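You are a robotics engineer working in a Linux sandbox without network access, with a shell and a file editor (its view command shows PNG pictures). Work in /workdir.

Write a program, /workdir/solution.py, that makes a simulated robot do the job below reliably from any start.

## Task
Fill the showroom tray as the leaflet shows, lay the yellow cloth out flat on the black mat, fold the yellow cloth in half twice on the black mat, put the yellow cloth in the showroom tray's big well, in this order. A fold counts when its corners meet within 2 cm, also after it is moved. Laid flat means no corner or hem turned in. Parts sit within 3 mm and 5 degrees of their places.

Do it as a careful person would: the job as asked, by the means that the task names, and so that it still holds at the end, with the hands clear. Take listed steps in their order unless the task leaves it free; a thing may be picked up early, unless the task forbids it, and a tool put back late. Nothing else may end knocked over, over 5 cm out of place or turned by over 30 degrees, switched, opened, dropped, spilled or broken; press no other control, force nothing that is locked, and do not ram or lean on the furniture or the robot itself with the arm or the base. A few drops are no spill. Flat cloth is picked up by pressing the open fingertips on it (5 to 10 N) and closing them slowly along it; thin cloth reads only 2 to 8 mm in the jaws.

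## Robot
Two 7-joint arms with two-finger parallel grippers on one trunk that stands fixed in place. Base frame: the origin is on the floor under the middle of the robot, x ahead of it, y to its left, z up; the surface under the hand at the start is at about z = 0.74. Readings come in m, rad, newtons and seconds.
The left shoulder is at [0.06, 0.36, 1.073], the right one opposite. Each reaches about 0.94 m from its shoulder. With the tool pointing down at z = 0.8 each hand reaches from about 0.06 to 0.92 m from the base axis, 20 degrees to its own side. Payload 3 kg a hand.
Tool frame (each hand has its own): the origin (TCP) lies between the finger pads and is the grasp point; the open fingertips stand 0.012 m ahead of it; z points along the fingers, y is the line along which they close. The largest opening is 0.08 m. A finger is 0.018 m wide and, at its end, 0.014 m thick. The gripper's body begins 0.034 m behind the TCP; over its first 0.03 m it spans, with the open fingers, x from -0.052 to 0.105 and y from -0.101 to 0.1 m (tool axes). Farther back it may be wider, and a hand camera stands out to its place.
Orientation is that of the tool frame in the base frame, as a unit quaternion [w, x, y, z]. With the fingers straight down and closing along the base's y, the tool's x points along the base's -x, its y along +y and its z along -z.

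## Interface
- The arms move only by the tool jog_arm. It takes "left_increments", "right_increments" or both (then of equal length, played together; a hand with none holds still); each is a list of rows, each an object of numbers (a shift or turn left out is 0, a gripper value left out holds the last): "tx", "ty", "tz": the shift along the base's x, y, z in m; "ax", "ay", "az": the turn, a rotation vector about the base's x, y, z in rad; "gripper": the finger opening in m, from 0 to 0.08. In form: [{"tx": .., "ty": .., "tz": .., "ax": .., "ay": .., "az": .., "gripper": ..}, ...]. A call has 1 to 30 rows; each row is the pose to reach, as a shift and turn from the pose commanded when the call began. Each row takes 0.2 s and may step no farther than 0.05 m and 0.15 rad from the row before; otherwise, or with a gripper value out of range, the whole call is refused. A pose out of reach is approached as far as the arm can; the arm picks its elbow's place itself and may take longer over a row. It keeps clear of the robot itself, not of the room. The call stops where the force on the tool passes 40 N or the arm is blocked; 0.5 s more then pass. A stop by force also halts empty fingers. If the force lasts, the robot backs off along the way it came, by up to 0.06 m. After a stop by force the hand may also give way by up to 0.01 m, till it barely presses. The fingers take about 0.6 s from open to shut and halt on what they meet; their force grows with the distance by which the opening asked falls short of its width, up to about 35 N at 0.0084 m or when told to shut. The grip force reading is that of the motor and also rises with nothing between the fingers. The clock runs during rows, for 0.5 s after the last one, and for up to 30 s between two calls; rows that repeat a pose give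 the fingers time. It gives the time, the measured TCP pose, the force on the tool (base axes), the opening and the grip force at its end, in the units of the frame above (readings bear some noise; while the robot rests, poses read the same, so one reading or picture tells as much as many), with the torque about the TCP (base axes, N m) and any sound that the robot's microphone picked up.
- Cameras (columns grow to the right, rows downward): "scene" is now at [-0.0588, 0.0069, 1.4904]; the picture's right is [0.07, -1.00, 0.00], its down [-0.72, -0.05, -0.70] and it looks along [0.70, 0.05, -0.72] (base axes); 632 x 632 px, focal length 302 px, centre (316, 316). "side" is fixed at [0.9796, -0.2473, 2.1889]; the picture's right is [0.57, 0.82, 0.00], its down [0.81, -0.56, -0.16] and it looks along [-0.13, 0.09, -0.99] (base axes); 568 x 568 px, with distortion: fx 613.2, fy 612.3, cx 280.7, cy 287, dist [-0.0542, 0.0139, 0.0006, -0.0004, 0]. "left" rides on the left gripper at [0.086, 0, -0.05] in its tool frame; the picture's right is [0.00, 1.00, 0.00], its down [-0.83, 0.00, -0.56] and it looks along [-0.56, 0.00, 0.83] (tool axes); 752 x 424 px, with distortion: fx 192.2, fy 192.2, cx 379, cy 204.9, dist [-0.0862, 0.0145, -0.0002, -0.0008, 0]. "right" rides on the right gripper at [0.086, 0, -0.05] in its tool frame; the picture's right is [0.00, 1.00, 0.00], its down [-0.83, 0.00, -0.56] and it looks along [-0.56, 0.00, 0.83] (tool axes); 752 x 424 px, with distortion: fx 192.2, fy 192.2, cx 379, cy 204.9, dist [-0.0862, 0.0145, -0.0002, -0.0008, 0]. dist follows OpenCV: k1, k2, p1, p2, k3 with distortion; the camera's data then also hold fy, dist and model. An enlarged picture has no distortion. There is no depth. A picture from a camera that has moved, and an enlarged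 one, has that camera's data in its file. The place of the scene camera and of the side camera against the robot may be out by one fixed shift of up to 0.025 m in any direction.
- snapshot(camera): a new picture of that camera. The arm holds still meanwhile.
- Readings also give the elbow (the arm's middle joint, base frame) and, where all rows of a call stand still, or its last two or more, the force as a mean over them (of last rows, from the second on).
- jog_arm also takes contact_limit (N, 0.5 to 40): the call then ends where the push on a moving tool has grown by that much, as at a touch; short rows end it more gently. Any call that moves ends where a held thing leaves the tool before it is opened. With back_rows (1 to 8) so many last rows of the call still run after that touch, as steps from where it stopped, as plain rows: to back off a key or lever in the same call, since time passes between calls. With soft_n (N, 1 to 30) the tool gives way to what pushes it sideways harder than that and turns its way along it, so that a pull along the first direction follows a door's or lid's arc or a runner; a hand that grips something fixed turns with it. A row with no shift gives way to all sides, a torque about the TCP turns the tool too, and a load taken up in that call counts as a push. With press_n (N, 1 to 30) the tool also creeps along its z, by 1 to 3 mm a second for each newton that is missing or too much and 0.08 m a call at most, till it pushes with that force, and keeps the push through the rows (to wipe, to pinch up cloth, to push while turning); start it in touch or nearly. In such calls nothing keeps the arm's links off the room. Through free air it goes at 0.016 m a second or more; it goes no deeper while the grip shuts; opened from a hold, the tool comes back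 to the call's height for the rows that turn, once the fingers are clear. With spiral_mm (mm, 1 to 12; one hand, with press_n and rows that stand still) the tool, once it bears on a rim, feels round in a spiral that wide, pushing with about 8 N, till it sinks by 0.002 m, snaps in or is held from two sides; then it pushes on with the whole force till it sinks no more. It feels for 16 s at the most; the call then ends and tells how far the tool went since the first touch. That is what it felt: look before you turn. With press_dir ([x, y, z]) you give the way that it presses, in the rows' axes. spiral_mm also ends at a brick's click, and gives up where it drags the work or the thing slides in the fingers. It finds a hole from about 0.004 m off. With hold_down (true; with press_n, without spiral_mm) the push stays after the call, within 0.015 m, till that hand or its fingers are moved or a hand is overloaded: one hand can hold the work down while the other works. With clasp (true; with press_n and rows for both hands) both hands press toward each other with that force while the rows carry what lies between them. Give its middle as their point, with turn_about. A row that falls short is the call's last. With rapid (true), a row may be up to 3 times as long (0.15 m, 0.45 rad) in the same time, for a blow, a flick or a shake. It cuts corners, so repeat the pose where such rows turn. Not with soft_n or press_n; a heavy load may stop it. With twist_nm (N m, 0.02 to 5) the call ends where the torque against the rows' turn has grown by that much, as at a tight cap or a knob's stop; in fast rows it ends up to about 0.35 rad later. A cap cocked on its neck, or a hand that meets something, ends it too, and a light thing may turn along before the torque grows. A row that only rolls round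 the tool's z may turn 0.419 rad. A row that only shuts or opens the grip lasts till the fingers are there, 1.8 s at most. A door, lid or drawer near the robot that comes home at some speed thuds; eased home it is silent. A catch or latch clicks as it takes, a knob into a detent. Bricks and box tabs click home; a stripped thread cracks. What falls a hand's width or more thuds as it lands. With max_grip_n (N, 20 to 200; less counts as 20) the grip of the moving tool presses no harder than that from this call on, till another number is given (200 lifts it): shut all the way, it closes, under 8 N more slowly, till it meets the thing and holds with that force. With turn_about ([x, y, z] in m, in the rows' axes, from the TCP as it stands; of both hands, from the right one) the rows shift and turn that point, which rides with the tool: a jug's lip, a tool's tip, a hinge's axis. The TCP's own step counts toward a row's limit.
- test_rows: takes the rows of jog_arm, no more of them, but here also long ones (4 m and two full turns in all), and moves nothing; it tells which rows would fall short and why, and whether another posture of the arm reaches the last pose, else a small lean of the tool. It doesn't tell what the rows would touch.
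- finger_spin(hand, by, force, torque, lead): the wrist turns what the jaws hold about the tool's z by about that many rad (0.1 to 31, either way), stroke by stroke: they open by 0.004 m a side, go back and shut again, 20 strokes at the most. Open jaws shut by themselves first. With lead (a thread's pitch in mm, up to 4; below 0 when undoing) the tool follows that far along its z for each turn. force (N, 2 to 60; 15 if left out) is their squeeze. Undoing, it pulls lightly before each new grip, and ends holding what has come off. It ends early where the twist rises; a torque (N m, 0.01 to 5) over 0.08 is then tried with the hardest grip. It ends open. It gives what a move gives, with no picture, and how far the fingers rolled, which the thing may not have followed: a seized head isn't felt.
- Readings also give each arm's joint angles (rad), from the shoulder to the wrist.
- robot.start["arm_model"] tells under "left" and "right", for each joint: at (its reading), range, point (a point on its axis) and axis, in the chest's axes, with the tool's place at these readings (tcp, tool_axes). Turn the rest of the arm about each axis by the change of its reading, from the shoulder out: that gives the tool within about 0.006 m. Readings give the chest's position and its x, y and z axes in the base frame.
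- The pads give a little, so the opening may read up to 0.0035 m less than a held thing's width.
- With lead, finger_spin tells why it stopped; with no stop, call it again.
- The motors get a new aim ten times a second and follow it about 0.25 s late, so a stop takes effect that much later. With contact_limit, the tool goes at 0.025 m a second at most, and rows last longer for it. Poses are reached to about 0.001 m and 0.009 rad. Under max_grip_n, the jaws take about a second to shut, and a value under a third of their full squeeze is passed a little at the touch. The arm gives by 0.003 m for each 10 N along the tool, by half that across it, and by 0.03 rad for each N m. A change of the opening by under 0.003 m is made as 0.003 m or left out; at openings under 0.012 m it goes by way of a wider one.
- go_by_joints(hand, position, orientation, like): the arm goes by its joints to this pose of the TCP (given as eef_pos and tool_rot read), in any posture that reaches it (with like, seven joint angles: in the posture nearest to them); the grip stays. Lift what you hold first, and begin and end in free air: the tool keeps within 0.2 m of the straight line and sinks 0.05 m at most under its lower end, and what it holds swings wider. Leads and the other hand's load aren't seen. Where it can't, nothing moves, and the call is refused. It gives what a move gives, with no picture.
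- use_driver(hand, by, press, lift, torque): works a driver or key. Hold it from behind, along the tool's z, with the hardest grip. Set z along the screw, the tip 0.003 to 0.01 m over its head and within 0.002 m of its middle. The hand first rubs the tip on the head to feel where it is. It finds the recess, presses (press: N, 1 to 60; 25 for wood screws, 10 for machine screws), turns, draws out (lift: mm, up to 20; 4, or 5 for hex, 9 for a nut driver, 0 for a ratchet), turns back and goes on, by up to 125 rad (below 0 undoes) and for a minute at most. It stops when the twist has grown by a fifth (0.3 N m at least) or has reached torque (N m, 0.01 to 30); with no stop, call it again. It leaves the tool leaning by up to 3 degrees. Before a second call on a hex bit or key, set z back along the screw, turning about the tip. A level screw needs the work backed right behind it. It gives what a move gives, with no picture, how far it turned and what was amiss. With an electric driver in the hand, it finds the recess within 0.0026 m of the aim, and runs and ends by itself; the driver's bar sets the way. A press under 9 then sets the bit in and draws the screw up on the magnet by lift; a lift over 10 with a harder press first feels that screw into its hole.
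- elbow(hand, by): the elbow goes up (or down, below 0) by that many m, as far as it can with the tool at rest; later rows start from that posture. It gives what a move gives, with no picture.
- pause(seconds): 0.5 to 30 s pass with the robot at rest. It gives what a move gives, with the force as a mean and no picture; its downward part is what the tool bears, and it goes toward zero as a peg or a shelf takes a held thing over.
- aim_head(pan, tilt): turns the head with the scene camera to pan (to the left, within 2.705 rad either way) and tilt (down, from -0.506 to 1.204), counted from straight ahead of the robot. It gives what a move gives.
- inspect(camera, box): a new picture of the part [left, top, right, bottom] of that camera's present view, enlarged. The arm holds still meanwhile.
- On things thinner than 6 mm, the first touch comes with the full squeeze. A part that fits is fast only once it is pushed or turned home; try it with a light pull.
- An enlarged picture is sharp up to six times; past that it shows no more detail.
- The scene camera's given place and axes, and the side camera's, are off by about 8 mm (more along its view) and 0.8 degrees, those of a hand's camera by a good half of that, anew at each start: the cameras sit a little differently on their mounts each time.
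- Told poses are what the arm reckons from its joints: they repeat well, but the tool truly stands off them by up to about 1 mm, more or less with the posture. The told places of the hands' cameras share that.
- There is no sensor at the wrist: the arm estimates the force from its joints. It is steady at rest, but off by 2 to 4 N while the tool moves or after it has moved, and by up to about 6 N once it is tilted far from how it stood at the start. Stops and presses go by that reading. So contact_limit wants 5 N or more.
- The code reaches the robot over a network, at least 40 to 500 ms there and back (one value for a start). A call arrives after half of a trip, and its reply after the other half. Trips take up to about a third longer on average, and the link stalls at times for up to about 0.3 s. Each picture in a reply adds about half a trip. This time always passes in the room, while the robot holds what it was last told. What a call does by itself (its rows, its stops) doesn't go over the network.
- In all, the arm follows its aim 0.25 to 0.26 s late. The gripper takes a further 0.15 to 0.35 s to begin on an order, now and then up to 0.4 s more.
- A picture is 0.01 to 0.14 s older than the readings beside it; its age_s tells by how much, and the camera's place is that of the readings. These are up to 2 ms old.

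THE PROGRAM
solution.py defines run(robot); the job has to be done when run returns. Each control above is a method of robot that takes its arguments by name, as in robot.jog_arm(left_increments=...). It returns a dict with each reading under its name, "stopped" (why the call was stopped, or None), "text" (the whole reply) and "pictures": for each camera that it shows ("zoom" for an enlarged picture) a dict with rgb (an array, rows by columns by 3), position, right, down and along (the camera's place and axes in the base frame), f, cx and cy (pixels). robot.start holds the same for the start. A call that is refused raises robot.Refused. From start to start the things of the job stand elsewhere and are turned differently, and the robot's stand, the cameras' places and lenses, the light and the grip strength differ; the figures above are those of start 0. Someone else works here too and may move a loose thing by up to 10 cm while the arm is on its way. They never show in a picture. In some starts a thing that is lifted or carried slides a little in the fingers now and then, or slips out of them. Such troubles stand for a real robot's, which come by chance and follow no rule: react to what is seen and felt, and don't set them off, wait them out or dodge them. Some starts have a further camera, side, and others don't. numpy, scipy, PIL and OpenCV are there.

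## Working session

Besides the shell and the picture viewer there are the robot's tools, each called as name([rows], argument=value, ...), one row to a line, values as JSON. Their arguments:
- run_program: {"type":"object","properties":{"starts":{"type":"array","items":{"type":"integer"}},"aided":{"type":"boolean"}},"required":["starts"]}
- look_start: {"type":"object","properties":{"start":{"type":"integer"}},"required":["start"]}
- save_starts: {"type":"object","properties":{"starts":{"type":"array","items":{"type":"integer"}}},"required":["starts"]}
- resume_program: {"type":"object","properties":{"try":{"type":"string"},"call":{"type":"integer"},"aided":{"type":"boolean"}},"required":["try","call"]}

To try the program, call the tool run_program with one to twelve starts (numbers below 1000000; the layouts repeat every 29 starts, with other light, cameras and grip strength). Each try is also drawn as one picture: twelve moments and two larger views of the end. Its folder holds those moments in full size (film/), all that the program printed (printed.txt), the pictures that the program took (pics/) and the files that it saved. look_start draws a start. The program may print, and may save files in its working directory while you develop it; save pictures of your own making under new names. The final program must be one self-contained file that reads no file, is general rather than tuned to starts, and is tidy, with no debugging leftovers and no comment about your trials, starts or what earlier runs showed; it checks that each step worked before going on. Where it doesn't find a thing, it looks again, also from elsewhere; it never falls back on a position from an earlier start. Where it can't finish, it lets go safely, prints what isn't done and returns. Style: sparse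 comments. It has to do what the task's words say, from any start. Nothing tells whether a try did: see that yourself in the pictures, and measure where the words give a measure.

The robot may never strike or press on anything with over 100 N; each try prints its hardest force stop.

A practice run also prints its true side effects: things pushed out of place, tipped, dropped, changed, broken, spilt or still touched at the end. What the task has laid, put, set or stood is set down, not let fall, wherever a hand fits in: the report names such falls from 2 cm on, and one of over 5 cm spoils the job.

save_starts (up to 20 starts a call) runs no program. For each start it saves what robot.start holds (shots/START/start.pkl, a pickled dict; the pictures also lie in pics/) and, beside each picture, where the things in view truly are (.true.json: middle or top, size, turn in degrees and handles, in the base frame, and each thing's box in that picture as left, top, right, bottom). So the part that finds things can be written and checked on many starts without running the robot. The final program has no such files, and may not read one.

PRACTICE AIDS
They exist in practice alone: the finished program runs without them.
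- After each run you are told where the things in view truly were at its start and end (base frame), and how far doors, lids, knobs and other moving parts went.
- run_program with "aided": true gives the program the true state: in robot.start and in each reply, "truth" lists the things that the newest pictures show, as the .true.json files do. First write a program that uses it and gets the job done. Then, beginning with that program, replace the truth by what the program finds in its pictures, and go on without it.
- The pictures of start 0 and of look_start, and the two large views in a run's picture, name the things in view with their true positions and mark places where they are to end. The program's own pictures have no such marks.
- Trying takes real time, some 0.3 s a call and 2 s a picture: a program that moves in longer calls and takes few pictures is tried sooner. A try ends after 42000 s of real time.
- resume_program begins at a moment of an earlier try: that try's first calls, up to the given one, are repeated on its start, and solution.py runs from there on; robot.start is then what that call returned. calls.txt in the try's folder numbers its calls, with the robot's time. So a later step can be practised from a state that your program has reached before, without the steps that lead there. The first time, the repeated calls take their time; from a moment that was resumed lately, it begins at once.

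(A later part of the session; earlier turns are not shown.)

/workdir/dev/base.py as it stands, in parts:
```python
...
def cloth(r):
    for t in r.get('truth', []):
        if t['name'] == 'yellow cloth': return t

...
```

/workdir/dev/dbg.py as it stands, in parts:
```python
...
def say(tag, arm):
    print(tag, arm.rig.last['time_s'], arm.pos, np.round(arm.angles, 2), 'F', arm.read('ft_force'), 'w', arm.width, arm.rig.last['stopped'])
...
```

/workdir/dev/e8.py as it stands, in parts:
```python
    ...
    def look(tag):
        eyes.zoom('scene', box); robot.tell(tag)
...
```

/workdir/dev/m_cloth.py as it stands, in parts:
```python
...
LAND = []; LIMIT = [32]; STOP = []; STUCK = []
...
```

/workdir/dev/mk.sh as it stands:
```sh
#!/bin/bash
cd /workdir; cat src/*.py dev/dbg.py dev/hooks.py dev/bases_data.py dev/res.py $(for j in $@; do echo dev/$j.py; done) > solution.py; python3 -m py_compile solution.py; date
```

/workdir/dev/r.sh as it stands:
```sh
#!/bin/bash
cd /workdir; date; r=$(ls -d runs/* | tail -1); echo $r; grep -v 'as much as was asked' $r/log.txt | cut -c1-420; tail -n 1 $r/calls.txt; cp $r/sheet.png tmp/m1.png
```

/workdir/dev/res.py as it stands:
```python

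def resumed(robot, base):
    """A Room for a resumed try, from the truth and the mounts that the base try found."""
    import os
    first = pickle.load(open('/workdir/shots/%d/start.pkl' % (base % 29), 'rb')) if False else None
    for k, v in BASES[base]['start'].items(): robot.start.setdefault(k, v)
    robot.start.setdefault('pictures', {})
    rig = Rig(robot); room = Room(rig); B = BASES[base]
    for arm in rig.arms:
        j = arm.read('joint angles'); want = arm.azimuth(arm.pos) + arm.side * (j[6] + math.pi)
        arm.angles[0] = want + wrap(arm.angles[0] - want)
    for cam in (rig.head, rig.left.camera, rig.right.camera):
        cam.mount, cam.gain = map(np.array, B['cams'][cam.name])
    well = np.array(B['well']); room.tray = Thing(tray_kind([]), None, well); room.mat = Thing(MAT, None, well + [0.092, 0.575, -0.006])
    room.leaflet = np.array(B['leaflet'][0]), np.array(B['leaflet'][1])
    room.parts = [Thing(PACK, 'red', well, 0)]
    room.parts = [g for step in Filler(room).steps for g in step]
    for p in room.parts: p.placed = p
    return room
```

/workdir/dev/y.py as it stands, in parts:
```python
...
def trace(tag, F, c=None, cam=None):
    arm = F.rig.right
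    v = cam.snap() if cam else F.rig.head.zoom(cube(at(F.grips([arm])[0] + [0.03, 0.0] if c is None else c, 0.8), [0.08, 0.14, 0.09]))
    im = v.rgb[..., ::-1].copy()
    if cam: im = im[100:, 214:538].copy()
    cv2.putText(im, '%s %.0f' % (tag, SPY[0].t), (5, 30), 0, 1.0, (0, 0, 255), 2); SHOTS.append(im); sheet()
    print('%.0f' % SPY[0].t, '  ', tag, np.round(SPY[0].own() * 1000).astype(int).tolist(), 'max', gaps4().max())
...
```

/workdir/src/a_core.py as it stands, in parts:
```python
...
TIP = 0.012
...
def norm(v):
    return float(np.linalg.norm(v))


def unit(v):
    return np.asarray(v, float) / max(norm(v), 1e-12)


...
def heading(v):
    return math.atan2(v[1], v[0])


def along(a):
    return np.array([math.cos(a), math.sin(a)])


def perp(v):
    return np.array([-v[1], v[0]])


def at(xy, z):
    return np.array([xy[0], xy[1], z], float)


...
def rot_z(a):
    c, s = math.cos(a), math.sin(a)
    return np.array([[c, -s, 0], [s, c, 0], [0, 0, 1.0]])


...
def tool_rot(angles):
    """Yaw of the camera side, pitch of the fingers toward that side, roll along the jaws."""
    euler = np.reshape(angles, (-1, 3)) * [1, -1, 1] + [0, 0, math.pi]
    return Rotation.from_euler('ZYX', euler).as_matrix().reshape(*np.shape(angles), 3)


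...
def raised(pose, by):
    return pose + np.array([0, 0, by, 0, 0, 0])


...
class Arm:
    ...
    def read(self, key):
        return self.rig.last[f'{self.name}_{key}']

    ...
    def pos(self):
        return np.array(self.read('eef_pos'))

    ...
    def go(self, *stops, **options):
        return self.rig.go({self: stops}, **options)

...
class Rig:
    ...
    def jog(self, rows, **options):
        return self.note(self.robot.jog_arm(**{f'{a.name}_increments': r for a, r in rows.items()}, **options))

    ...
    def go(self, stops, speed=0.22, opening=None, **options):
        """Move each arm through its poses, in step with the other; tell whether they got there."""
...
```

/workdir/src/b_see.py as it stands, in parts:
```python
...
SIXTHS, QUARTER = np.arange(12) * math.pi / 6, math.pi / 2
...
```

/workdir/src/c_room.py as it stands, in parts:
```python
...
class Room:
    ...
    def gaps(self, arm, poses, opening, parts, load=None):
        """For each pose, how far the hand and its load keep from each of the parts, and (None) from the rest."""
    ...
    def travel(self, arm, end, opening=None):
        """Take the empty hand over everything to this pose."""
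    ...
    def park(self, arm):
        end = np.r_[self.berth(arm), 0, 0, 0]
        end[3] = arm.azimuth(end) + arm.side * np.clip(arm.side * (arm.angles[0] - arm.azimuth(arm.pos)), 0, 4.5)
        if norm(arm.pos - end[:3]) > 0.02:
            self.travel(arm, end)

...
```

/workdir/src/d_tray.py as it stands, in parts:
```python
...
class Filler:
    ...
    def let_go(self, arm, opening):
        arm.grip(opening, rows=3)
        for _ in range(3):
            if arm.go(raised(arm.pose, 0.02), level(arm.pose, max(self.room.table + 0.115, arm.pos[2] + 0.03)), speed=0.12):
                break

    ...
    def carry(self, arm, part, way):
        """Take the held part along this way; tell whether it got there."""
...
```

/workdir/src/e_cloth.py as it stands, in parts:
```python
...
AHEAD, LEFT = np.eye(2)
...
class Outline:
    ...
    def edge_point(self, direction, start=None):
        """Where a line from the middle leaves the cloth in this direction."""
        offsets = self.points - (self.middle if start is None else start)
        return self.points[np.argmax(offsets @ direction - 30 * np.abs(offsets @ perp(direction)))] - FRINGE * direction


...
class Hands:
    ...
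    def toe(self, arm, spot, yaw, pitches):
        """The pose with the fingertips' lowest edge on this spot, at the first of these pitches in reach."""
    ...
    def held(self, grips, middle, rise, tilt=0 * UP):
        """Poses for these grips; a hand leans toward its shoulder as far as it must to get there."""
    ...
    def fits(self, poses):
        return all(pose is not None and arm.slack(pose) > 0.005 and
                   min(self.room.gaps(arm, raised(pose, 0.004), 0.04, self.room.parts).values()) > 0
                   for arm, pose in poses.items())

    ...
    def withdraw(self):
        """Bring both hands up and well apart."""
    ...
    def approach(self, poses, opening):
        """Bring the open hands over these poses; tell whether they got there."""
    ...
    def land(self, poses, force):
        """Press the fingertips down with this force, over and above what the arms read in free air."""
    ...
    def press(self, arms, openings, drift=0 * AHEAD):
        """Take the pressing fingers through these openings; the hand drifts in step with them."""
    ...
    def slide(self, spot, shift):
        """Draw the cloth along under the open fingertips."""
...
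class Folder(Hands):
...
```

View /workdir/tmp/m1.png

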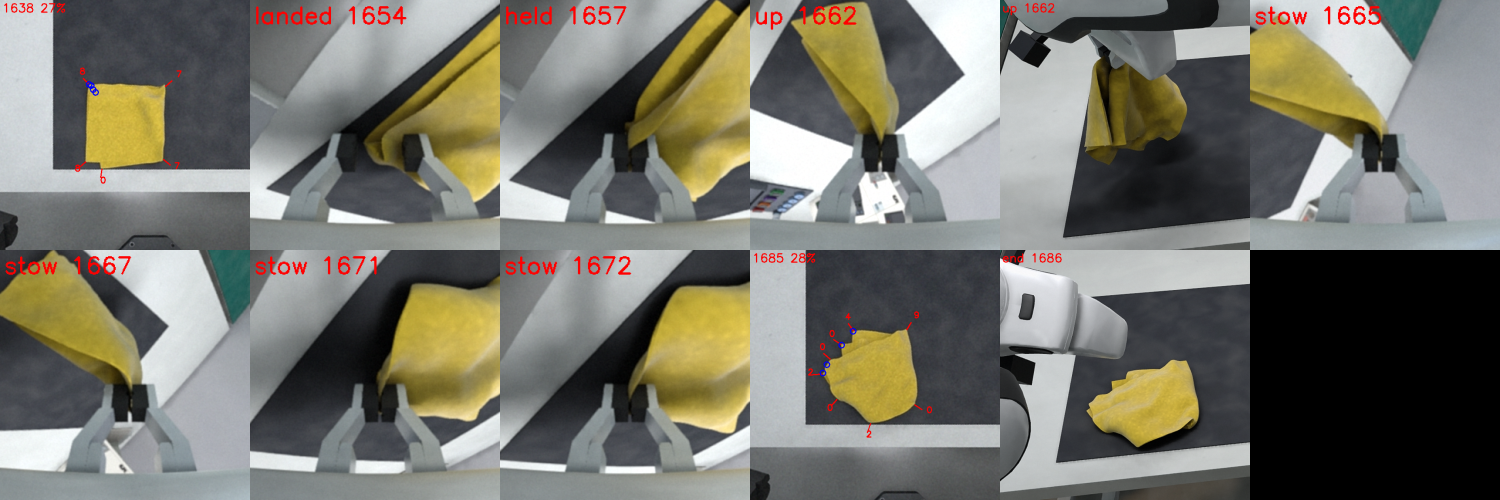

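```bash
cd /workdir && sed -n '/def floor/,/def aim/p' src/c_room.py && cat > dev/w.py <<'EOF'

W = dict(over=0.02, lean=0.9, high=0.006, inside=0.0, grab=0.04)
def clamp(F, cloth):
    arm, room, tray = F.rig.right, F.room, F.room.tray
    edge = cloth.edge_point(-AHEAD); print('fronts', F.fronts, 'edge', edge)
    assert F.slide(edge + W['grab'] * AHEAD, (F.front - W['over'] - edge[0]) * AHEAD)
    F.where = F.where - 0.06 * AHEAD; cloth = F.look(); edge = cloth.edge_point(-AHEAD); print('fronts', F.fronts, 'edge', edge); trace('slid', F, F.where)
    angles = np.array([-QUARTER, 0, W['lean']]); z = tool_rot(angles)[:, 2]
    pose = np.r_[np.array([F.front + W['inside'], edge[1], room.table + W['high']]) - TIP * z, angles]
    back = pose - np.r_[0.04 * z, 0, 0, 0]
    room.park(F.rig.left); assert room.travel(arm, raised(back, 0.12) * [1, 1, 1, 1, 0, 0], 0.07)
    print(arm.go(raised(back, 0.1)), arm.go(back, speed=0.08), arm.go(pose, speed=0.04, contact_limit=10), arm.pose, pose, arm.read('joint angles'), arm.read('elbow'))
    trace('open', F, cam=arm.camera); trace('open', F, edge)
    for ws in ((0.06, 0.05, 0.04, 0.03), (0.022, 0.014), (0.007, 0, 0, 0)):
        F.rig.jog({arm: [{'gripper': w} for w in ws]}, max_grip_n=200); arm.opening = ws[-1]; trace('%.1f' % (arm.width * 1000), F, cam=arm.camera); say('', arm)
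    middle, grips = F.grips([arm]); way = -along(tray.yaw)
    upright, turned = ({arm: (0 * way, np.array([yaw, 0, 0]))} for yaw in (-QUARTER, tray.yaw - 3 * QUARTER))
    end, floor, F.where = tray.pos[:2] + 0.052 * way, tray.pos[2] - F.surface, tray.pos[:2]
    assert F.carry(grips, middle, 0.04, speed=0.05) and F.carry(upright, middle + 0.06 * AHEAD, 0.17, speed=0.07); trace('up', F, cam=arm.camera); trace('up', F)
    for back, rise, speed in (0.175, 0.16, 0.1), (0.16, 0.125, 0.08), (0.04, 0.03, 0.08), (0, 0.012, 0.06):
        assert F.carry(turned, end - back * way, floor + rise, 0.2 * at(perp(way), 0), speed=speed)
        trace('stow', F, cam=arm.camera)
    F.let_go([arm])
def job(robot):
    room = resumed(robot, 141); F = Folder(room); F.where = F.home + [-0.07, 0.08]; F.folds = 2
    clamp(F, F.look()); F.look(); trace('end', F, F.where)
EOF
dev/mk.sh m_cloth y w
```

```text
    def floor(self, xy):
        return self.table + TRAY_FLOOR * (self.off_tray(xy) < 0)

    def clearance(self, points):
        """How far these points keep from the table, and from the leaflet and the wall by the tray."""
        gap = points[..., 2] - self.table - 0.002
        if self.leaflet:
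            foot, normal = self.leaflet
            side = points[..., 1] - foot[1]
            gap = np.min([gap, np.maximum((points - foot) @ normal, side - LEAFLET_END), side - WALL], axis=0)
        return gap

    def gaps(self, arm, poses, opening, parts, load=None):
        """For each pose, how far the hand and its load keep from each of the parts, and (None) from the rest."""
        poses = np.asarray(poses, float).reshape(-1, 6)
        rots, wrist = tool_rot(poses[:, 3:]), arm.wrist(poses)
        corners = poses[:, None, :3] + BODY_CORNERS @ rots.transpose(0, 2, 1)
        rest = np.minimum(self.clearance(corners).min(1), self.clearance(wrist) - 0.07) - 0.005
        skins = {part: part.world(part.kind.skin) for part in parts}
        skins[None] = self.tray.world(TRAY_SKIN) if self.tray else np.zeros((1, 3))
        low, high = poses[:, :3].min(0) - [0.25, 0.25, 0.12], poses[:, :3].max(0) + 0.25
        gaps = {}
        for owner, points in skins.items():
            points = points[((points > low) & (points < high)).all(1)]
            local = ((points - poses[:, None, :3]) @ rots).astype(np.float32)
            gap = np.linalg.norm(points[::4] - wrist[:, None], axis=-1).min(1, initial=1) - 0.07
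            if load:
                gap = np.minimum(gap, box_gap((local - load.pos) @ load.rot, -load.kind.half, load.kind.half).min(1, initial=1))
            local[..., 1] = np.abs(local[..., 1])
            for box in np.r_[BODY, FINGER + [0, opening / 2, 0]].astype(np.float32):
                wide = 0.003 * bool(owner and owner.kind.tall and box[0, 2] < -0.05)
                gap = np.minimum(gap, box_gap(local, *box).min(1, initial=1) - wide)
            gaps[owner] = gap
        gaps[None] = np.minimum(gaps[None], rest)
        return gaps

    def gap(self, arm, poses, opening, parts=None, load=None):
        apart = np.linalg.norm(np.reshape(poses, (-1, 6))[:, :2] - self.rig.other(arm).pos[:2], axis=1) - 0.24
        return np.min([apart, *self.gaps(arm, poses, opening, self.parts if parts is None else parts, load).values()], axis=0)

    def route(self, arm, start, end, heights, *shape):
        """Stops from over the start to over the end, at the first of these heights that has a free way."""
        vias = lattice(np.arange(0.55, 0.9, 0.05), (start[1] + end[1]) / 2 + np.arange(-0.25, 0.26, 0.05), [0])[:, :2]
        detour = np.linalg.norm(vias - start[:2], axis=1) + np.linalg.norm(vias - end[:2], axis=1)
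        for z in heights:
            a, b = level(start, z), level(end, z)
            ways = [[a, b]]
            for via in vias[np.argsort(detour)][:25]:
                ways += [[a, np.r_[via, z, (a[3:] + b[3:]) / 2], b], [a, np.r_[via, a[2:]], np.r_[via, b[2:]], b]]
            needed = min(0.008, self.gap(arm, [a, b], *shape).min() - 0.001)
            spare = min(0.008, arm.slack([a, b]).min() - 0.002)
            if needed < 0.001:
                continue
            for way in ways:
                poses = np.concatenate([np.linspace(p, q, 1 + row_count(q - p, 0.05)) for p, q in zip(way, way[1:])])
                if arm.slack(poses).min() >= spare and all(self.gap(arm, some, *shape).min() >= needed
                                                           for some in (poses[::5], poses)):
                    return way
        return None

    def travel(self, arm, end, opening=None):
        """Take the empty hand over everything to this pose."""
        self.untwist(arm)
        z = max(min(arm.pos[2], end[2]), self.table + 0.11)
        way = self.route(arm, arm.pose, end, (z, z + 0.05, z + 0.1), opening or arm.opening)
        if way is None:
            return False
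        if arm.pos[2] < way[0][2] - 0.002:
            if not arm.go(way[0]):
                return False
        return arm.go(*way[1:-1], *([way[-1]] if end[2] < way[-1][2] - 0.002 else []), end, opening=opening)

    def untwist(self, arm):
        """Bring a shoulder or wrist that has wound itself up back into the plain posture."""
        joints = arm.read('joint angles')
        if abs(joints[2]) > 1.2 or abs(joints[4]) > 1.6 or arm.angles[1] > 1:
            high = level(arm.pose, max(arm.pos[2], self.table + 0.24))
            arm.go(high)
            high[:2], high[4:] = arm.shoulder[:2] + 0.62 * along(arm.azimuth(high)), 0
            try:
                arm.settle(high)
            except self.rig.robot.Refused:
                pass

    def berth(self, arm):
        return np.array([0.6, 0.55 if arm.side > 0 else self.tray.pos[1] - 0.06, self.table + 0.24])

    def park(self, arm):
        end = np.r_[self.berth(arm), 0, 0, 0]
        end[3] = arm.azimuth(end) + arm.side * np.clip(arm.side * (arm.angles[0] - arm.azimuth(arm.pos)), 0, 4.5)
        if norm(arm.pos - end[:3]) > 0.02:
            self.travel(arm, end)

    # -- looking

    def aim(self, arm, target, eyes, opening=None, yaws=np.arange(24) * math.pi / 12):
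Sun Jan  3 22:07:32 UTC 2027
```

resume_program(try="055_start141", call=800, aided=true)

```text
start 141: the program ran to its end; ended at 1725 s after 49 calls; force stops 0; side effects: none; picture: runs/059_start141/film.png
truly, at the start (base frame, m): small cleaner bottle middle [0.7, -0.139, 0.78], turned -57.0 degrees; round watch charger middle [0.719, -0.221, 0.746], turned -172.0 degrees; green watch head middle [0.711, -0.277, 0.745], turned -95.0 degrees; green strap pack middle [0.725, -0.078, 0.772], turned 103.0 degrees; round watch charger middle [0.537, -0.004, 0.748], turned 60.0 degrees; purple watch head middle [0.797, -0.142, 0.745], turned 11.0 degrees; purple strap pack middle [0.798, -0.236, 0.772], turned -89.0 degrees; round watch charger middle [0.656, -0.08, 0.746], turned -99.0 degrees; orange watch head middle [0.641, -0.168, 0.745], turned 11.0 degrees; orange strap pack middle [0.593, -0.121, 0.772], turned -97.0 degrees; round watch charger middle [0.864, -0.276, 0.746], turned -86.0 degrees; red watch head middle [0.534, -0.091, 0.745], turned 121.0 degrees; red strap pack middle [0.627, -0.306, 0.772], turned 40.0 degrees; yellow cloth middle [0.773, 0.19, 0.761], its own corners [[0.734, 0.28, 0.743], [0.747, 0.196, 0.743], [0.785, 0.069, 0.743], [0.702, 0.177, 0.755]], 26% lying open; black mat top [0.73, 0.14, 0.742], turned -90.0 degrees; showroom tray's big well top [0.638, -0.435, 0.748], turned -90.0 degrees
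truly, at the end (base frame, m): small cleaner bottle middle [0.848, -0.575, 0.788], turned -57.0 degrees; round watch charger middle [0.848, -0.475, 0.754], turned -172.0 degrees; green watch head middle [0.77, -0.383, 0.753], turned -90.0 degrees; green strap pack middle [0.574, -0.571, 0.78], turned 90.0 degrees; round watch charger middle [0.848, -0.375, 0.754], turned 59.0 degrees; purple watch head middle [0.77, -0.444, 0.753], turned -89.0 degrees; purple strap pack middle [0.618, -0.571, 0.78], turned -90.0 degrees; round watch charger middle [0.848, -0.525, 0.754], turned -144.0 degrees; orange watch head middle [0.77, -0.506, 0.753], turned -90.0 degrees; orange strap pack middle [0.662, -0.571, 0.78], turned -90.0 degrees; round watch charger middle [0.847, -0.425, 0.754], turned -131.0 degrees; red watch head middle [0.77, -0.568, 0.753], turned -89.0 degrees; red strap pack middle [0.706, -0.57, 0.78], turned 90.0 degrees; yellow cloth middle [0.67, -0.41, 0.765], its own corners [[0.762, -0.328, 0.743], [0.707, -0.462, 0.749], [0.679, -0.51, 0.749], [0.759, -0.327, 0.783]], 28% lying open; black mat top [0.73, 0.14, 0.742], turned -90.0 degrees; showroom tray's big well top [0.638, -0.435, 0.748], turned -90.0 degrees
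None
```

```bash
cd /workdir && dev/r.sh
```

```text
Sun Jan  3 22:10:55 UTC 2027
runs/059_start141
1638 LOOK f2 27% at [628 193] sides [134 132 137 135] diag [186 194] dent 1 bulge 13 | open 0.25 gaps [14  4 11  6 18  8] top 0.77
fronts [np.float64(0.5078863339077428)] edge [0.5559 0.1925]
1665 LOOK f2 31% at [578 188] sides [142 108 179 131] diag [187 211] dent 1 bulge 33 | open 0.29 gaps [65  9 56 13 60 61] top 0.774
fronts [np.float64(0.5078863339077428), np.float64(0.5098863339077429)] edge [0.4985 0.1883]
1665    slid [[668, 209, 743], [625, 258, 746], [634, 258, 743], [666, 214, 755]] max 65
True True True [ 0.4996  0.1879  0.7532 -1.5708  0.      0.8957] [ 0.4995  0.1883  0.7535 -1.5708  0.      0.9   ] [1.326, 0.953, -0.41, 1.669, -1.304, 0.482, 0.749] [0.165, -0.0759, 1.195]
1680    open [[668, 209, 743], [625, 258, 746], [634, 258, 743], [666, 214, 755]] max 65
1680    open [[668, 209, 743], [625, 258, 746], [634, 258, 743], [666, 214, 755]] max 65
1683    29.8 [[668, 209, 743], [625, 258, 746], [634, 258, 743], [666, 214, 755]] max 65
 1683.0 [0.4994 0.1879 0.7533] [-1.57  0.    0.9 ] F [0.0, -1.3, -2.2] w 0.0298 None
1685    13.9 [[668, 209, 743], [625, 258, 746], [634, 258, 743], [667, 214, 755]] max 65
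 1685.1 [0.4994 0.1879 0.7533] [-1.57  0.    0.9 ] F [0.0, -1.4, -2.2] w 0.0139 None
1688    1.7 [[668, 209, 743], [625, 259, 746], [634, 259, 743], [667, 214, 755]] max 66
 1687.5 [0.4996 0.188  0.7537] [-1.57 -0.    0.9 ] F [0.5, -1.2, -0.4] w 0.0017 None
1692    up [[635, 181, 743], [558, 232, 775], [546, 234, 775], [636, 185, 753]] max 108
1692    up [[635, 181, 743], [558, 234, 775], [547, 235, 775], [636, 185, 753]] max 108
1702    stow [[754, -296, 741], [773, -467, 769], [767, -480, 769], [754, -293, 749]] max 189
1703    stow [[754, -295, 741], [764, -477, 748], [754, -489, 752], [755, -293, 751]] max 196
1706    stow [[757, -298, 741], [737, -447, 761], [737, -514, 766], [759, -300, 748]] max 218
1708    stow [[761, -327, 746], [707, -462, 749], [679, -510, 749], [758, -326, 784]] max 203
1724 LOOK f2 31% at [ 678 -407] sides [113 216  85 181] diag [245 190] dent 10 bulge 25 | open 0.28 gaps [145  56 203  40 200 149] top 0.796
1724    end [[762, -328, 743], [707, -462, 749], [679, -510, 749], [759, -327, 783]] max 203
849 1724.8 s inspect
```

View /workdir/tmp/m1.png

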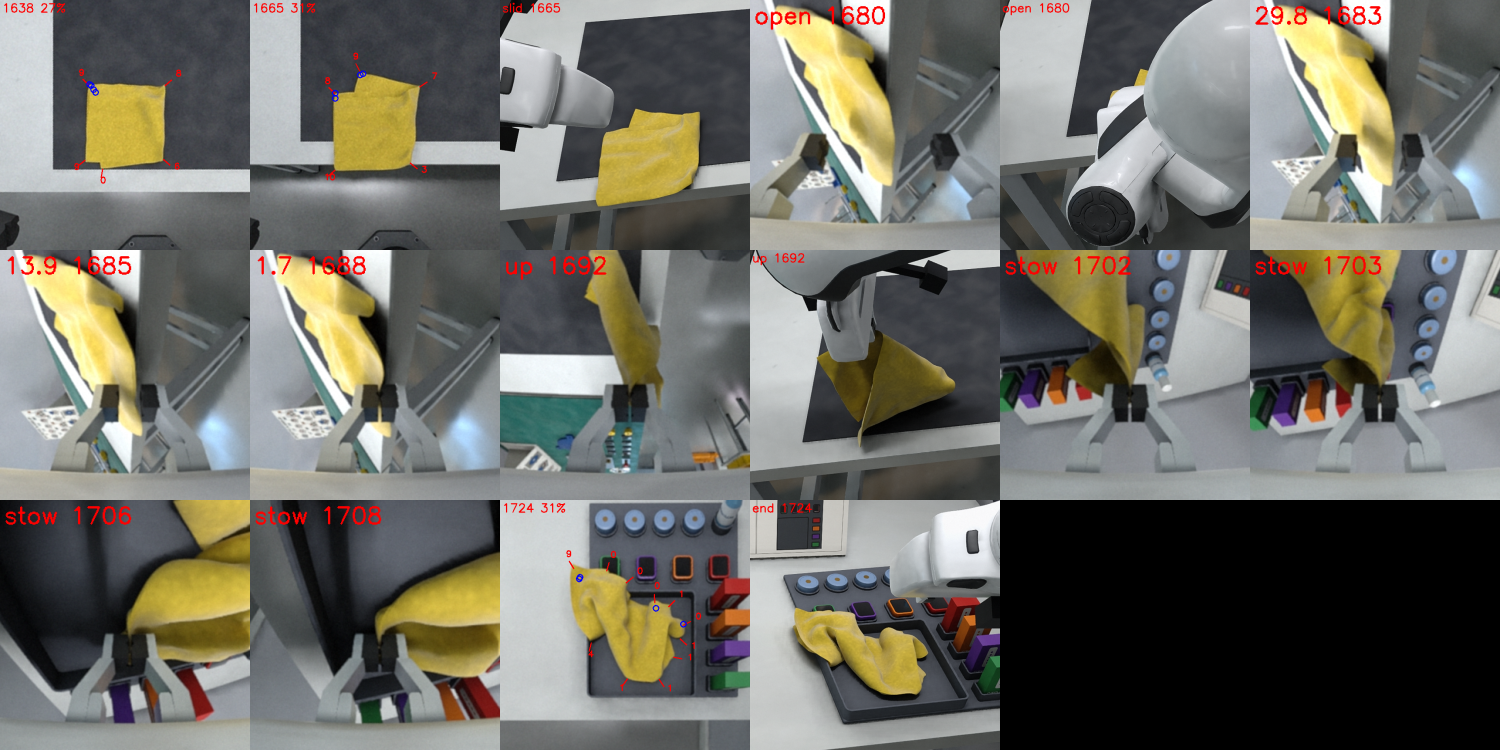

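```bash
cd /workdir && cp dev/w.py dev/w_clamp.py && cat > dev/w.py <<'EOF'

W = dict(inside=0.004, pitch=-0.3, opening=0.032, last=0.35)
def tow(F, cloth):
    arm, room, tray = F.rig.right, F.room, F.room.tray
    near_right, far_right, far_left, near_left = cloth.corners
    way, opening = -unit(far_left + near_left - far_right - near_right), W['opening']
    poses = {arm: F.toe(arm, cloth.edge_point(way) - W['inside'] * way, heading(way), (W['pitch'],))}
    assert F.approach(poses, opening) and F.land(poses, 5.5); trace('landed', F, cam=arm.camera); print(LAND)
    F.press(poses, np.r_[np.arange(opening, 0, -0.005)[1:], 0, 0, 0]); F.rise(poses, 0.012); print('  width', arm.width); trace('held', F, cam=arm.camera)
    middle, grips = F.grips([arm]); way = -perp(along(tray.yaw)); F.where = tray.pos[:2]; floor = tray.pos[2] - F.surface
    assert F.carry(grips, middle + 0.1 * way, 0.012, speed=0.05); trace('tow', F, cam=arm.camera); trace('tow', F)
    for ahead, rise, pitch in (-0.15, 0.008, -0.3), (-0.11, 0.035, -0.2), (-0.02, 0.03, 0), (0.03, 0.022, 0.2), (0.06, 0.014, W['last']):
        g = {arm: (0 * way, np.array([heading(way), pitch, 0]))}; p = F.held(g, tray.pos[:2] + ahead * way, floor + rise)
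        gap = min(room.gaps(arm, p[arm], 0.04, room.parts).values()); print('gap', gap); assert gap > 0.003
        assert F.carry(g, tray.pos[:2] + ahead * way, floor + rise, speed=0.07); trace('tow', F, cam=arm.camera)
        if ahead < 0: trace('tow', F)
    F.let_go([arm])
def job(robot):
    room = resumed(robot, 141); F = Folder(room); F.where = F.home + [-0.07, 0.08]; F.folds = 2
    tow(F, F.look()); F.look(); trace('end', F, F.where)
EOF
dev/mk.sh m_cloth y w
```

```text
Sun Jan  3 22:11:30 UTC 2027
```

resume_program(try="055_start141", call=800, aided=true)

```text
start 141: the program ran to its end; ended at 1690 s after 35 calls; force stops 0; side effects: none; picture: runs/060_start141/film.png
truly, at the start (base frame, m): small cleaner bottle middle [0.7, -0.139, 0.78], turned -57.0 degrees; round watch charger middle [0.719, -0.221, 0.746], turned -172.0 degrees; green watch head middle [0.711, -0.277, 0.745], turned -95.0 degrees; green strap pack middle [0.725, -0.078, 0.772], turned 103.0 degrees; round watch charger middle [0.537, -0.004, 0.748], turned 60.0 degrees; purple watch head middle [0.797, -0.142, 0.745], turned 11.0 degrees; purple strap pack middle [0.798, -0.236, 0.772], turned -89.0 degrees; round watch charger middle [0.656, -0.08, 0.746], turned -99.0 degrees; orange watch head middle [0.641, -0.168, 0.745], turned 11.0 degrees; orange strap pack middle [0.593, -0.121, 0.772], turned -97.0 degrees; round watch charger middle [0.864, -0.276, 0.746], turned -86.0 degrees; red watch head middle [0.534, -0.091, 0.745], turned 121.0 degrees; red strap pack middle [0.627, -0.306, 0.772], turned 40.0 degrees; yellow cloth middle [0.773, 0.19, 0.761], its own corners [[0.734, 0.28, 0.743], [0.747, 0.196, 0.743], [0.785, 0.069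, 0.743], [0.702, 0.177, 0.755]], 26% lying open; black mat top [0.73, 0.14, 0.742], turned -90.0 degrees; showroom tray's big well top [0.638, -0.435, 0.748], turned -90.0 degrees
truly, at the end (base frame, m): small cleaner bottle middle [0.848, -0.575, 0.788], turned -57.0 degrees; round watch charger middle [0.848, -0.475, 0.754], turned -172.0 degrees; green watch head middle [0.77, -0.383, 0.753], turned -90.0 degrees; green strap pack middle [0.574, -0.571, 0.78], turned 90.0 degrees; round watch charger middle [0.848, -0.375, 0.754], turned 59.0 degrees; purple watch head middle [0.77, -0.444, 0.753], turned -89.0 degrees; purple strap pack middle [0.618, -0.571, 0.78], turned -90.0 degrees; round watch charger middle [0.848, -0.525, 0.754], turned -144.0 degrees; orange watch head middle [0.77, -0.506, 0.753], turned -90.0 degrees; orange strap pack middle [0.662, -0.571, 0.78], turned -90.0 degrees; round watch charger middle [0.847, -0.425, 0.754], turned -131.0 degrees; red watch head middle [0.77, -0.568, 0.753], turned -89.0 degrees; red strap pack middle [0.706, -0.57, 0.78], turned 90.0 degrees; yellow cloth middle [0.638, -0.443, 0.753], its own corners [[0.693, -0.4, 0.749], [0.701, -0.376, 0.751], [0.701, -0.359, 0.749], [0.69, -0.378, 0.749]], 27% lying open; black mat top [0.73, 0.14, 0.742], turned -90.0 degrees; showroom tray's big well top [0.638, -0.435, 0.748], turned -90.0 degrees
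None
```

```bash
cd /workdir && dev/r.sh
```

```text
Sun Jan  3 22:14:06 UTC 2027
runs/060_start141
1638 LOOK f2 27% at [628 193] sides [134 132 137 135] diag [186 194] dent 1 bulge 13 | open 0.25 gaps [14  4 11  6 18  8] top 0.77
1650    landed [[685, 244, 743], [698, 253, 744], [700, 255, 743], [690, 248, 743]] max 19
['6:6.6/0.9']
  width 0.0019
1660    held [[686, 237, 743], [699, 244, 744], [701, 251, 743], [690, 241, 743]] max 21
1663    tow [[684, 137, 743], [697, 145, 744], [699, 152, 743], [689, 142, 743]] max 21
1663    tow [[684, 137, 743], [697, 145, 744], [699, 152, 743], [689, 142, 743]] max 21
gap [0.0165]
1670    tow [[692, -182, 741], [705, -174, 742], [706, -167, 741], [696, -177, 741]] max 21
1670    tow [[692, -182, 741], [705, -174, 742], [706, -167, 741], [696, -177, 741]] max 21
gap [0.0146]
1672    tow [[690, -230, 741], [700, -227, 743], [705, -214, 741], [694, -225, 741]] max 22
1672    tow [[690, -230, 741], [700, -227, 743], [705, -214, 741], [694, -225, 741]] max 22
gap [0.0285]
1675    tow [[692, -330, 743], [703, -306, 748], [706, -293, 741], [694, -311, 743]] max 40
1675    tow [[692, -330, 743], [703, -306, 748], [706, -293, 741], [694, -311, 743]] max 40
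gap [0.0185]
1677    tow [[694, -370, 749], [701, -351, 768], [701, -337, 776], [690, -349, 751]] max 43
gap [0.0092]
1679    tow [[693, -400, 749], [701, -377, 751], [701, -359, 749], [690, -378, 749]] max 42
1689 LOOK f2 29% at [ 637 -438] sides [142 122 132 141] diag [193 186] dent 5 bulge 26 | open 0.27 gaps [25 17 22 22 42 11] top 0.776
1689    end [[693, -400, 749], [701, -376, 751], [701, -359, 749], [690, -378, 749]] max 42
835 1689.6 s inspect
```

View /workdir/tmp/m1.png

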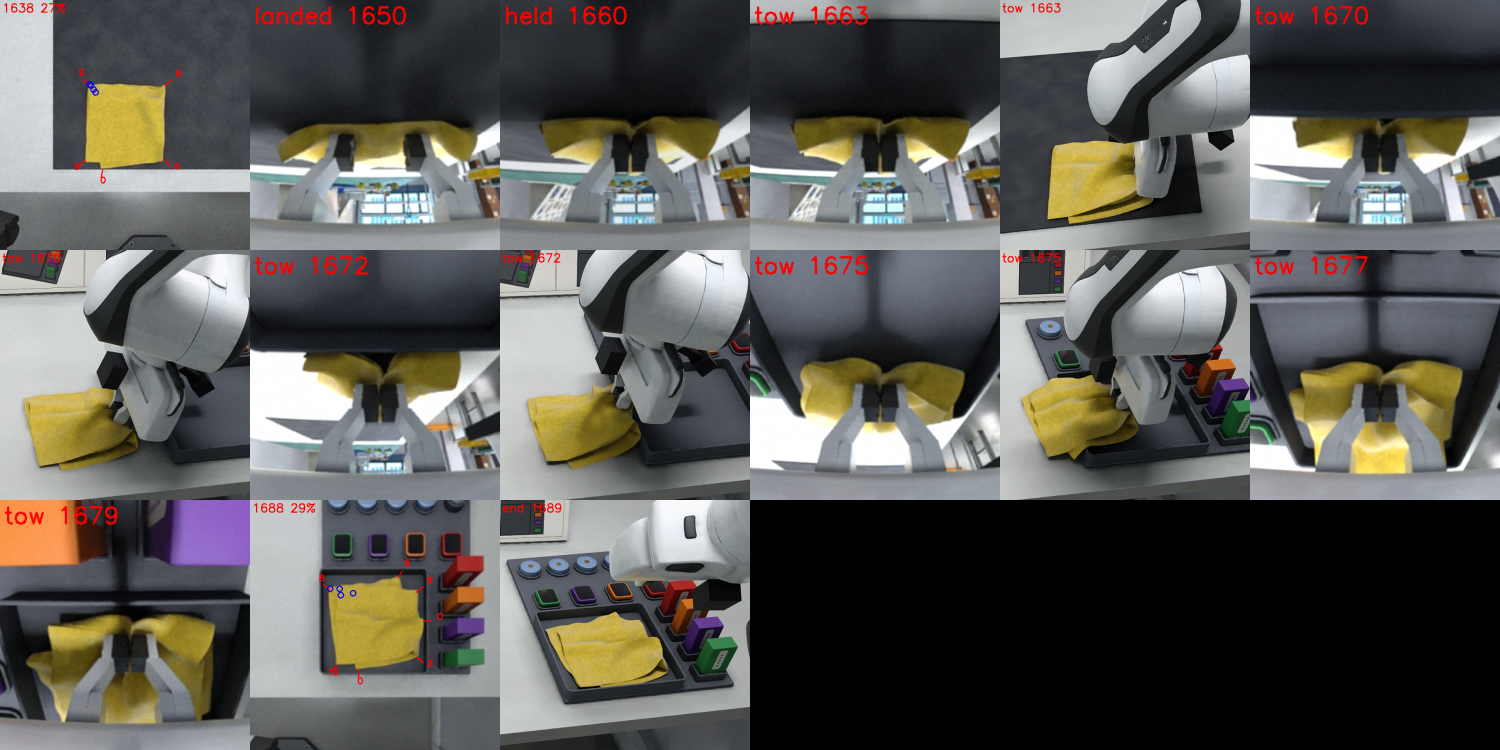

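```bash
cd /workdir && cp dev/w.py dev/w_tow.py && cat > dev/w.py <<'EOF'

def job(robot):
    room = resumed(robot, 141); F = Folder(room); L, R = F.rig.arms; F.surface += 0.04
    def err(poses): return [(round(norm(a.pos - p[:3]) * 1000), round(float(np.abs(a.angles - p[3:]).max()), 2)) for a, p in poses.items()]
    for mx, my in ((0.73, 0.14), (0.73, 0.34), (0.78, 0.24)):
        hem, fold = np.array([mx - 0.04, my - 0.033]), np.array([mx - 0.165, my - 0.033])
        for pitch in (-0.35,):
            poses = {L: F.toe(L, hem, 0, (-0.3, -0.15)), R: F.toe(R, fold, math.pi, (pitch,))}
            print(mx, my, pitch, 'fits', F.fits(poses), poses[R])
            if poses[R] is None: continue
            print('  approach', F.approach(poses, 0.04), F.rig.go({a: [p] for a, p in poses.items()}, speed=0.1), err(poses))
            middle, grips = F.grips(poses); end = np.array([mx - 0.165, my - 0.09])
            for turn, where, rise in ((0, middle, 0.11), (0.5, middle + 0.03 * AHEAD, 0.11), (1.0, middle + 0.06 * AHEAD, 0.11), (QUARTER, end + 0.2 * AHEAD, 0.11), (QUARTER, end, 0.0)):
                g = {a: (rot_z(turn)[:2, :2] @ o, an + [turn, 0, 0]) for a, (o, an) in grips.items()}
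                p = F.held(g, where, rise); print('  ', turn, F.rig.go({a: [q] for a, q in p.items()}, speed=0.15), err(p), [np.round(q[3:], 2) for q in p.values()])
        F.withdraw(); room.park(L)
        angles = np.array([-QUARTER, 0, 0.9]); z = tool_rot(angles)[:, 2]
        pose = np.r_[np.array([mx - 0.225, my - 0.09, 0.747]) - TIP * z, angles]; back = pose - np.r_[0.04 * z, 0, 0, 0]
        print('  clamp', room.travel(R, raised(back, 0.12) * [1, 1, 1, 1, 0, 0], 0.07), R.go(raised(back, 0.1)), R.go(back, speed=0.08), R.go(pose, speed=0.04), err({R: pose}), R.read('joint angles'))
        R.go(back, raised(back, 0.1), raised(back, 0.12) * [1, 1, 1, 1, 0, 0])
EOF
dev/mk.sh m_cloth y w
```

```text
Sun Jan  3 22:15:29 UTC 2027
```

resume_program(try="055_start141", call=800, aided=true)

```text
start 141: the program ran to its end; ended at 1733 s after 42 calls; force stops 1, the hardest at 42 N; side effects: none; picture: runs/061_start141/film.png
truly, at the start (base frame, m): small cleaner bottle middle [0.7, -0.139, 0.78], turned -57.0 degrees; round watch charger middle [0.719, -0.221, 0.746], turned -172.0 degrees; green watch head middle [0.711, -0.277, 0.745], turned -95.0 degrees; green strap pack middle [0.725, -0.078, 0.772], turned 103.0 degrees; round watch charger middle [0.537, -0.004, 0.748], turned 60.0 degrees; purple watch head middle [0.797, -0.142, 0.745], turned 11.0 degrees; purple strap pack middle [0.798, -0.236, 0.772], turned -89.0 degrees; round watch charger middle [0.656, -0.08, 0.746], turned -99.0 degrees; orange watch head middle [0.641, -0.168, 0.745], turned 11.0 degrees; orange strap pack middle [0.593, -0.121, 0.772], turned -97.0 degrees; round watch charger middle [0.864, -0.276, 0.746], turned -86.0 degrees; red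 watch head middle [0.534, -0.091, 0.745], turned 121.0 degrees; red strap pack middle [0.627, -0.306, 0.772], turned 40.0 degrees; yellow cloth middle [0.773, 0.19, 0.761], its own corners [[0.734, 0.28, 0.743], [0.747, 0.196, 0.743], [0.785, 0.069, 0.743], [0.702, 0.177, 0.755]], 26% lying open; black mat top [0.73, 0.14, 0.742], turned -90.0 degrees; showroom tray's big well top [0.638, -0.435, 0.748], turned -90.0 degrees
truly, at the end (base frame, m): small cleaner bottle middle [0.848, -0.575, 0.788], turned -57.0 degrees; round watch charger middle [0.848, -0.475, 0.754], turned -172.0 degrees; green watch head middle [0.77, -0.383, 0.753], turned -90.0 degrees; green strap pack middle [0.574, -0.571, 0.78], turned 90.0 degrees; round watch charger middle [0.848, -0.375, 0.754], turned 59.0 degrees; purple watch head middle [0.77, -0.444, 0.753], turned -89.0 degrees; purple strap pack middle [0.618, -0.571, 0.78], turned -90.0 degrees; round watch charger middle [0.848, -0.525, 0.754], turned -144.0 degrees; orange watch head middle [0.77, -0.506, 0.753], turned -90.0 degrees; orange strap pack middle [0.662, -0.571, 0.78], turned -90.0 degrees; round watch charger middle [0.847, -0.425, 0.754], turned -131.0 degrees; red watch head middle [0.77, -0.568, 0.753], turned -89.0 degrees; red strap pack middle [0.706, -0.57, 0.78], turned 90.0 degrees; yellow cloth middle [0.631, 0.187, 0.747], its own corners [[0.685, 0.244, 0.743], [0.697, 0.252, 0.744], [0.699, 0.255, 0.743], [0.69, 0.248, 0.743]], 25% lying open; black mat top [0.73, 0.14, 0.742], turned -90.0 degrees; showroom tray's big well top [0.638, -0.435, 0.748], turned -90.0 degrees
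None
```

```bash
cd /workdir && dev/r.sh
```

```text
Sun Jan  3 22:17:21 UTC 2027
runs/061_start141
0.73 0.14 -0.35 fits True [ 0.5693  0.107   0.7979 -3.1416 -0.35    0.    ]
  approach True True [(1, 0.0), (1, 0.01)]
   0 True [(1, 0.0), (1, 0.0)] [array([ 0. , -0.3, -0. ]), array([-3.13, -0.35, -0.  ])]
   0.5 True [(1, 0.0), (0, 0.0)] [array([ 0.5, -0.3, -0. ]), array([-2.63, -0.35, -0.  ])]
   1.0 True [(1, 0.0), (1, 0.0)] [array([ 1. , -0.3, -0. ]), array([-2.13, -0.35, -0.  ])]
   1.5707963267948966 True [(1, 0.01), (1, 0.01)] [array([ 1.57, -0.3 , -0.  ]), array([-1.56, -0.35, -0.  ])]
   1.5707963267948966 True [(1, 0.0), (1, 0.01)] [array([ 1.57, -0.3 , -0.  ]), array([-1.56, -0.35, -0.  ])]
  clamp True True True True [(1, 0.01)] [0.632, 0.698, 0.227, 2.066, -1.995, 0.789, 1.025]
0.73 0.34 -0.35 fits False None
  clamp True True True True [(1, 0.01)] [1.025, 1.019, 0.04, 1.433, -1.464, 0.777, 0.646]
0.78 0.24 -0.35 fits True [ 0.6193  0.207   0.7979 -3.1416 -0.35    0.    ]
  approach True True [(0, 0.0), (1, 0.0)]
   0 True [(1, 0.0), (1, 0.0)] [array([ 0. , -0.3, -0. ]), array([-3.14, -0.35, -0.  ])]
   0.5 True [(1, 0.0), (2, 0.01)] [array([ 0.5, -0.3, -0. ]), array([-2.64, -0.35, -0.  ])]
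   1.0 True [(0, 0.01), (2, 0.01)] [array([ 1. , -0.3, -0. ]), array([-2.14, -0.35, -0.  ])]
   1.5707963267948966 True [(1, 0.01), (1, 0.0)] [array([ 1.57, -0.3 , -0.  ]), array([-1.43, -0.51,  0.34])]
   1.5707963267948966 True [(1, 0.01), (0, 0.01)] [array([ 1.57, -0.3 , -0.  ]), array([-1.57, -0.35, -0.  ])]
   [1730.2] stopped in row 5 (right hand): the force on the tool passed its limit at 42 N (the readings are from after the stop); the commanded pose is now the measured one
  clamp True True True False [(27, 0.03)] [0.759, 0.833, 0.187, 1.745, -1.723, 0.752, 0.757]
842 1733.1 s jog_armcp: cannot stat 'runs/061_start141/sheet.png': No such file or directory
```

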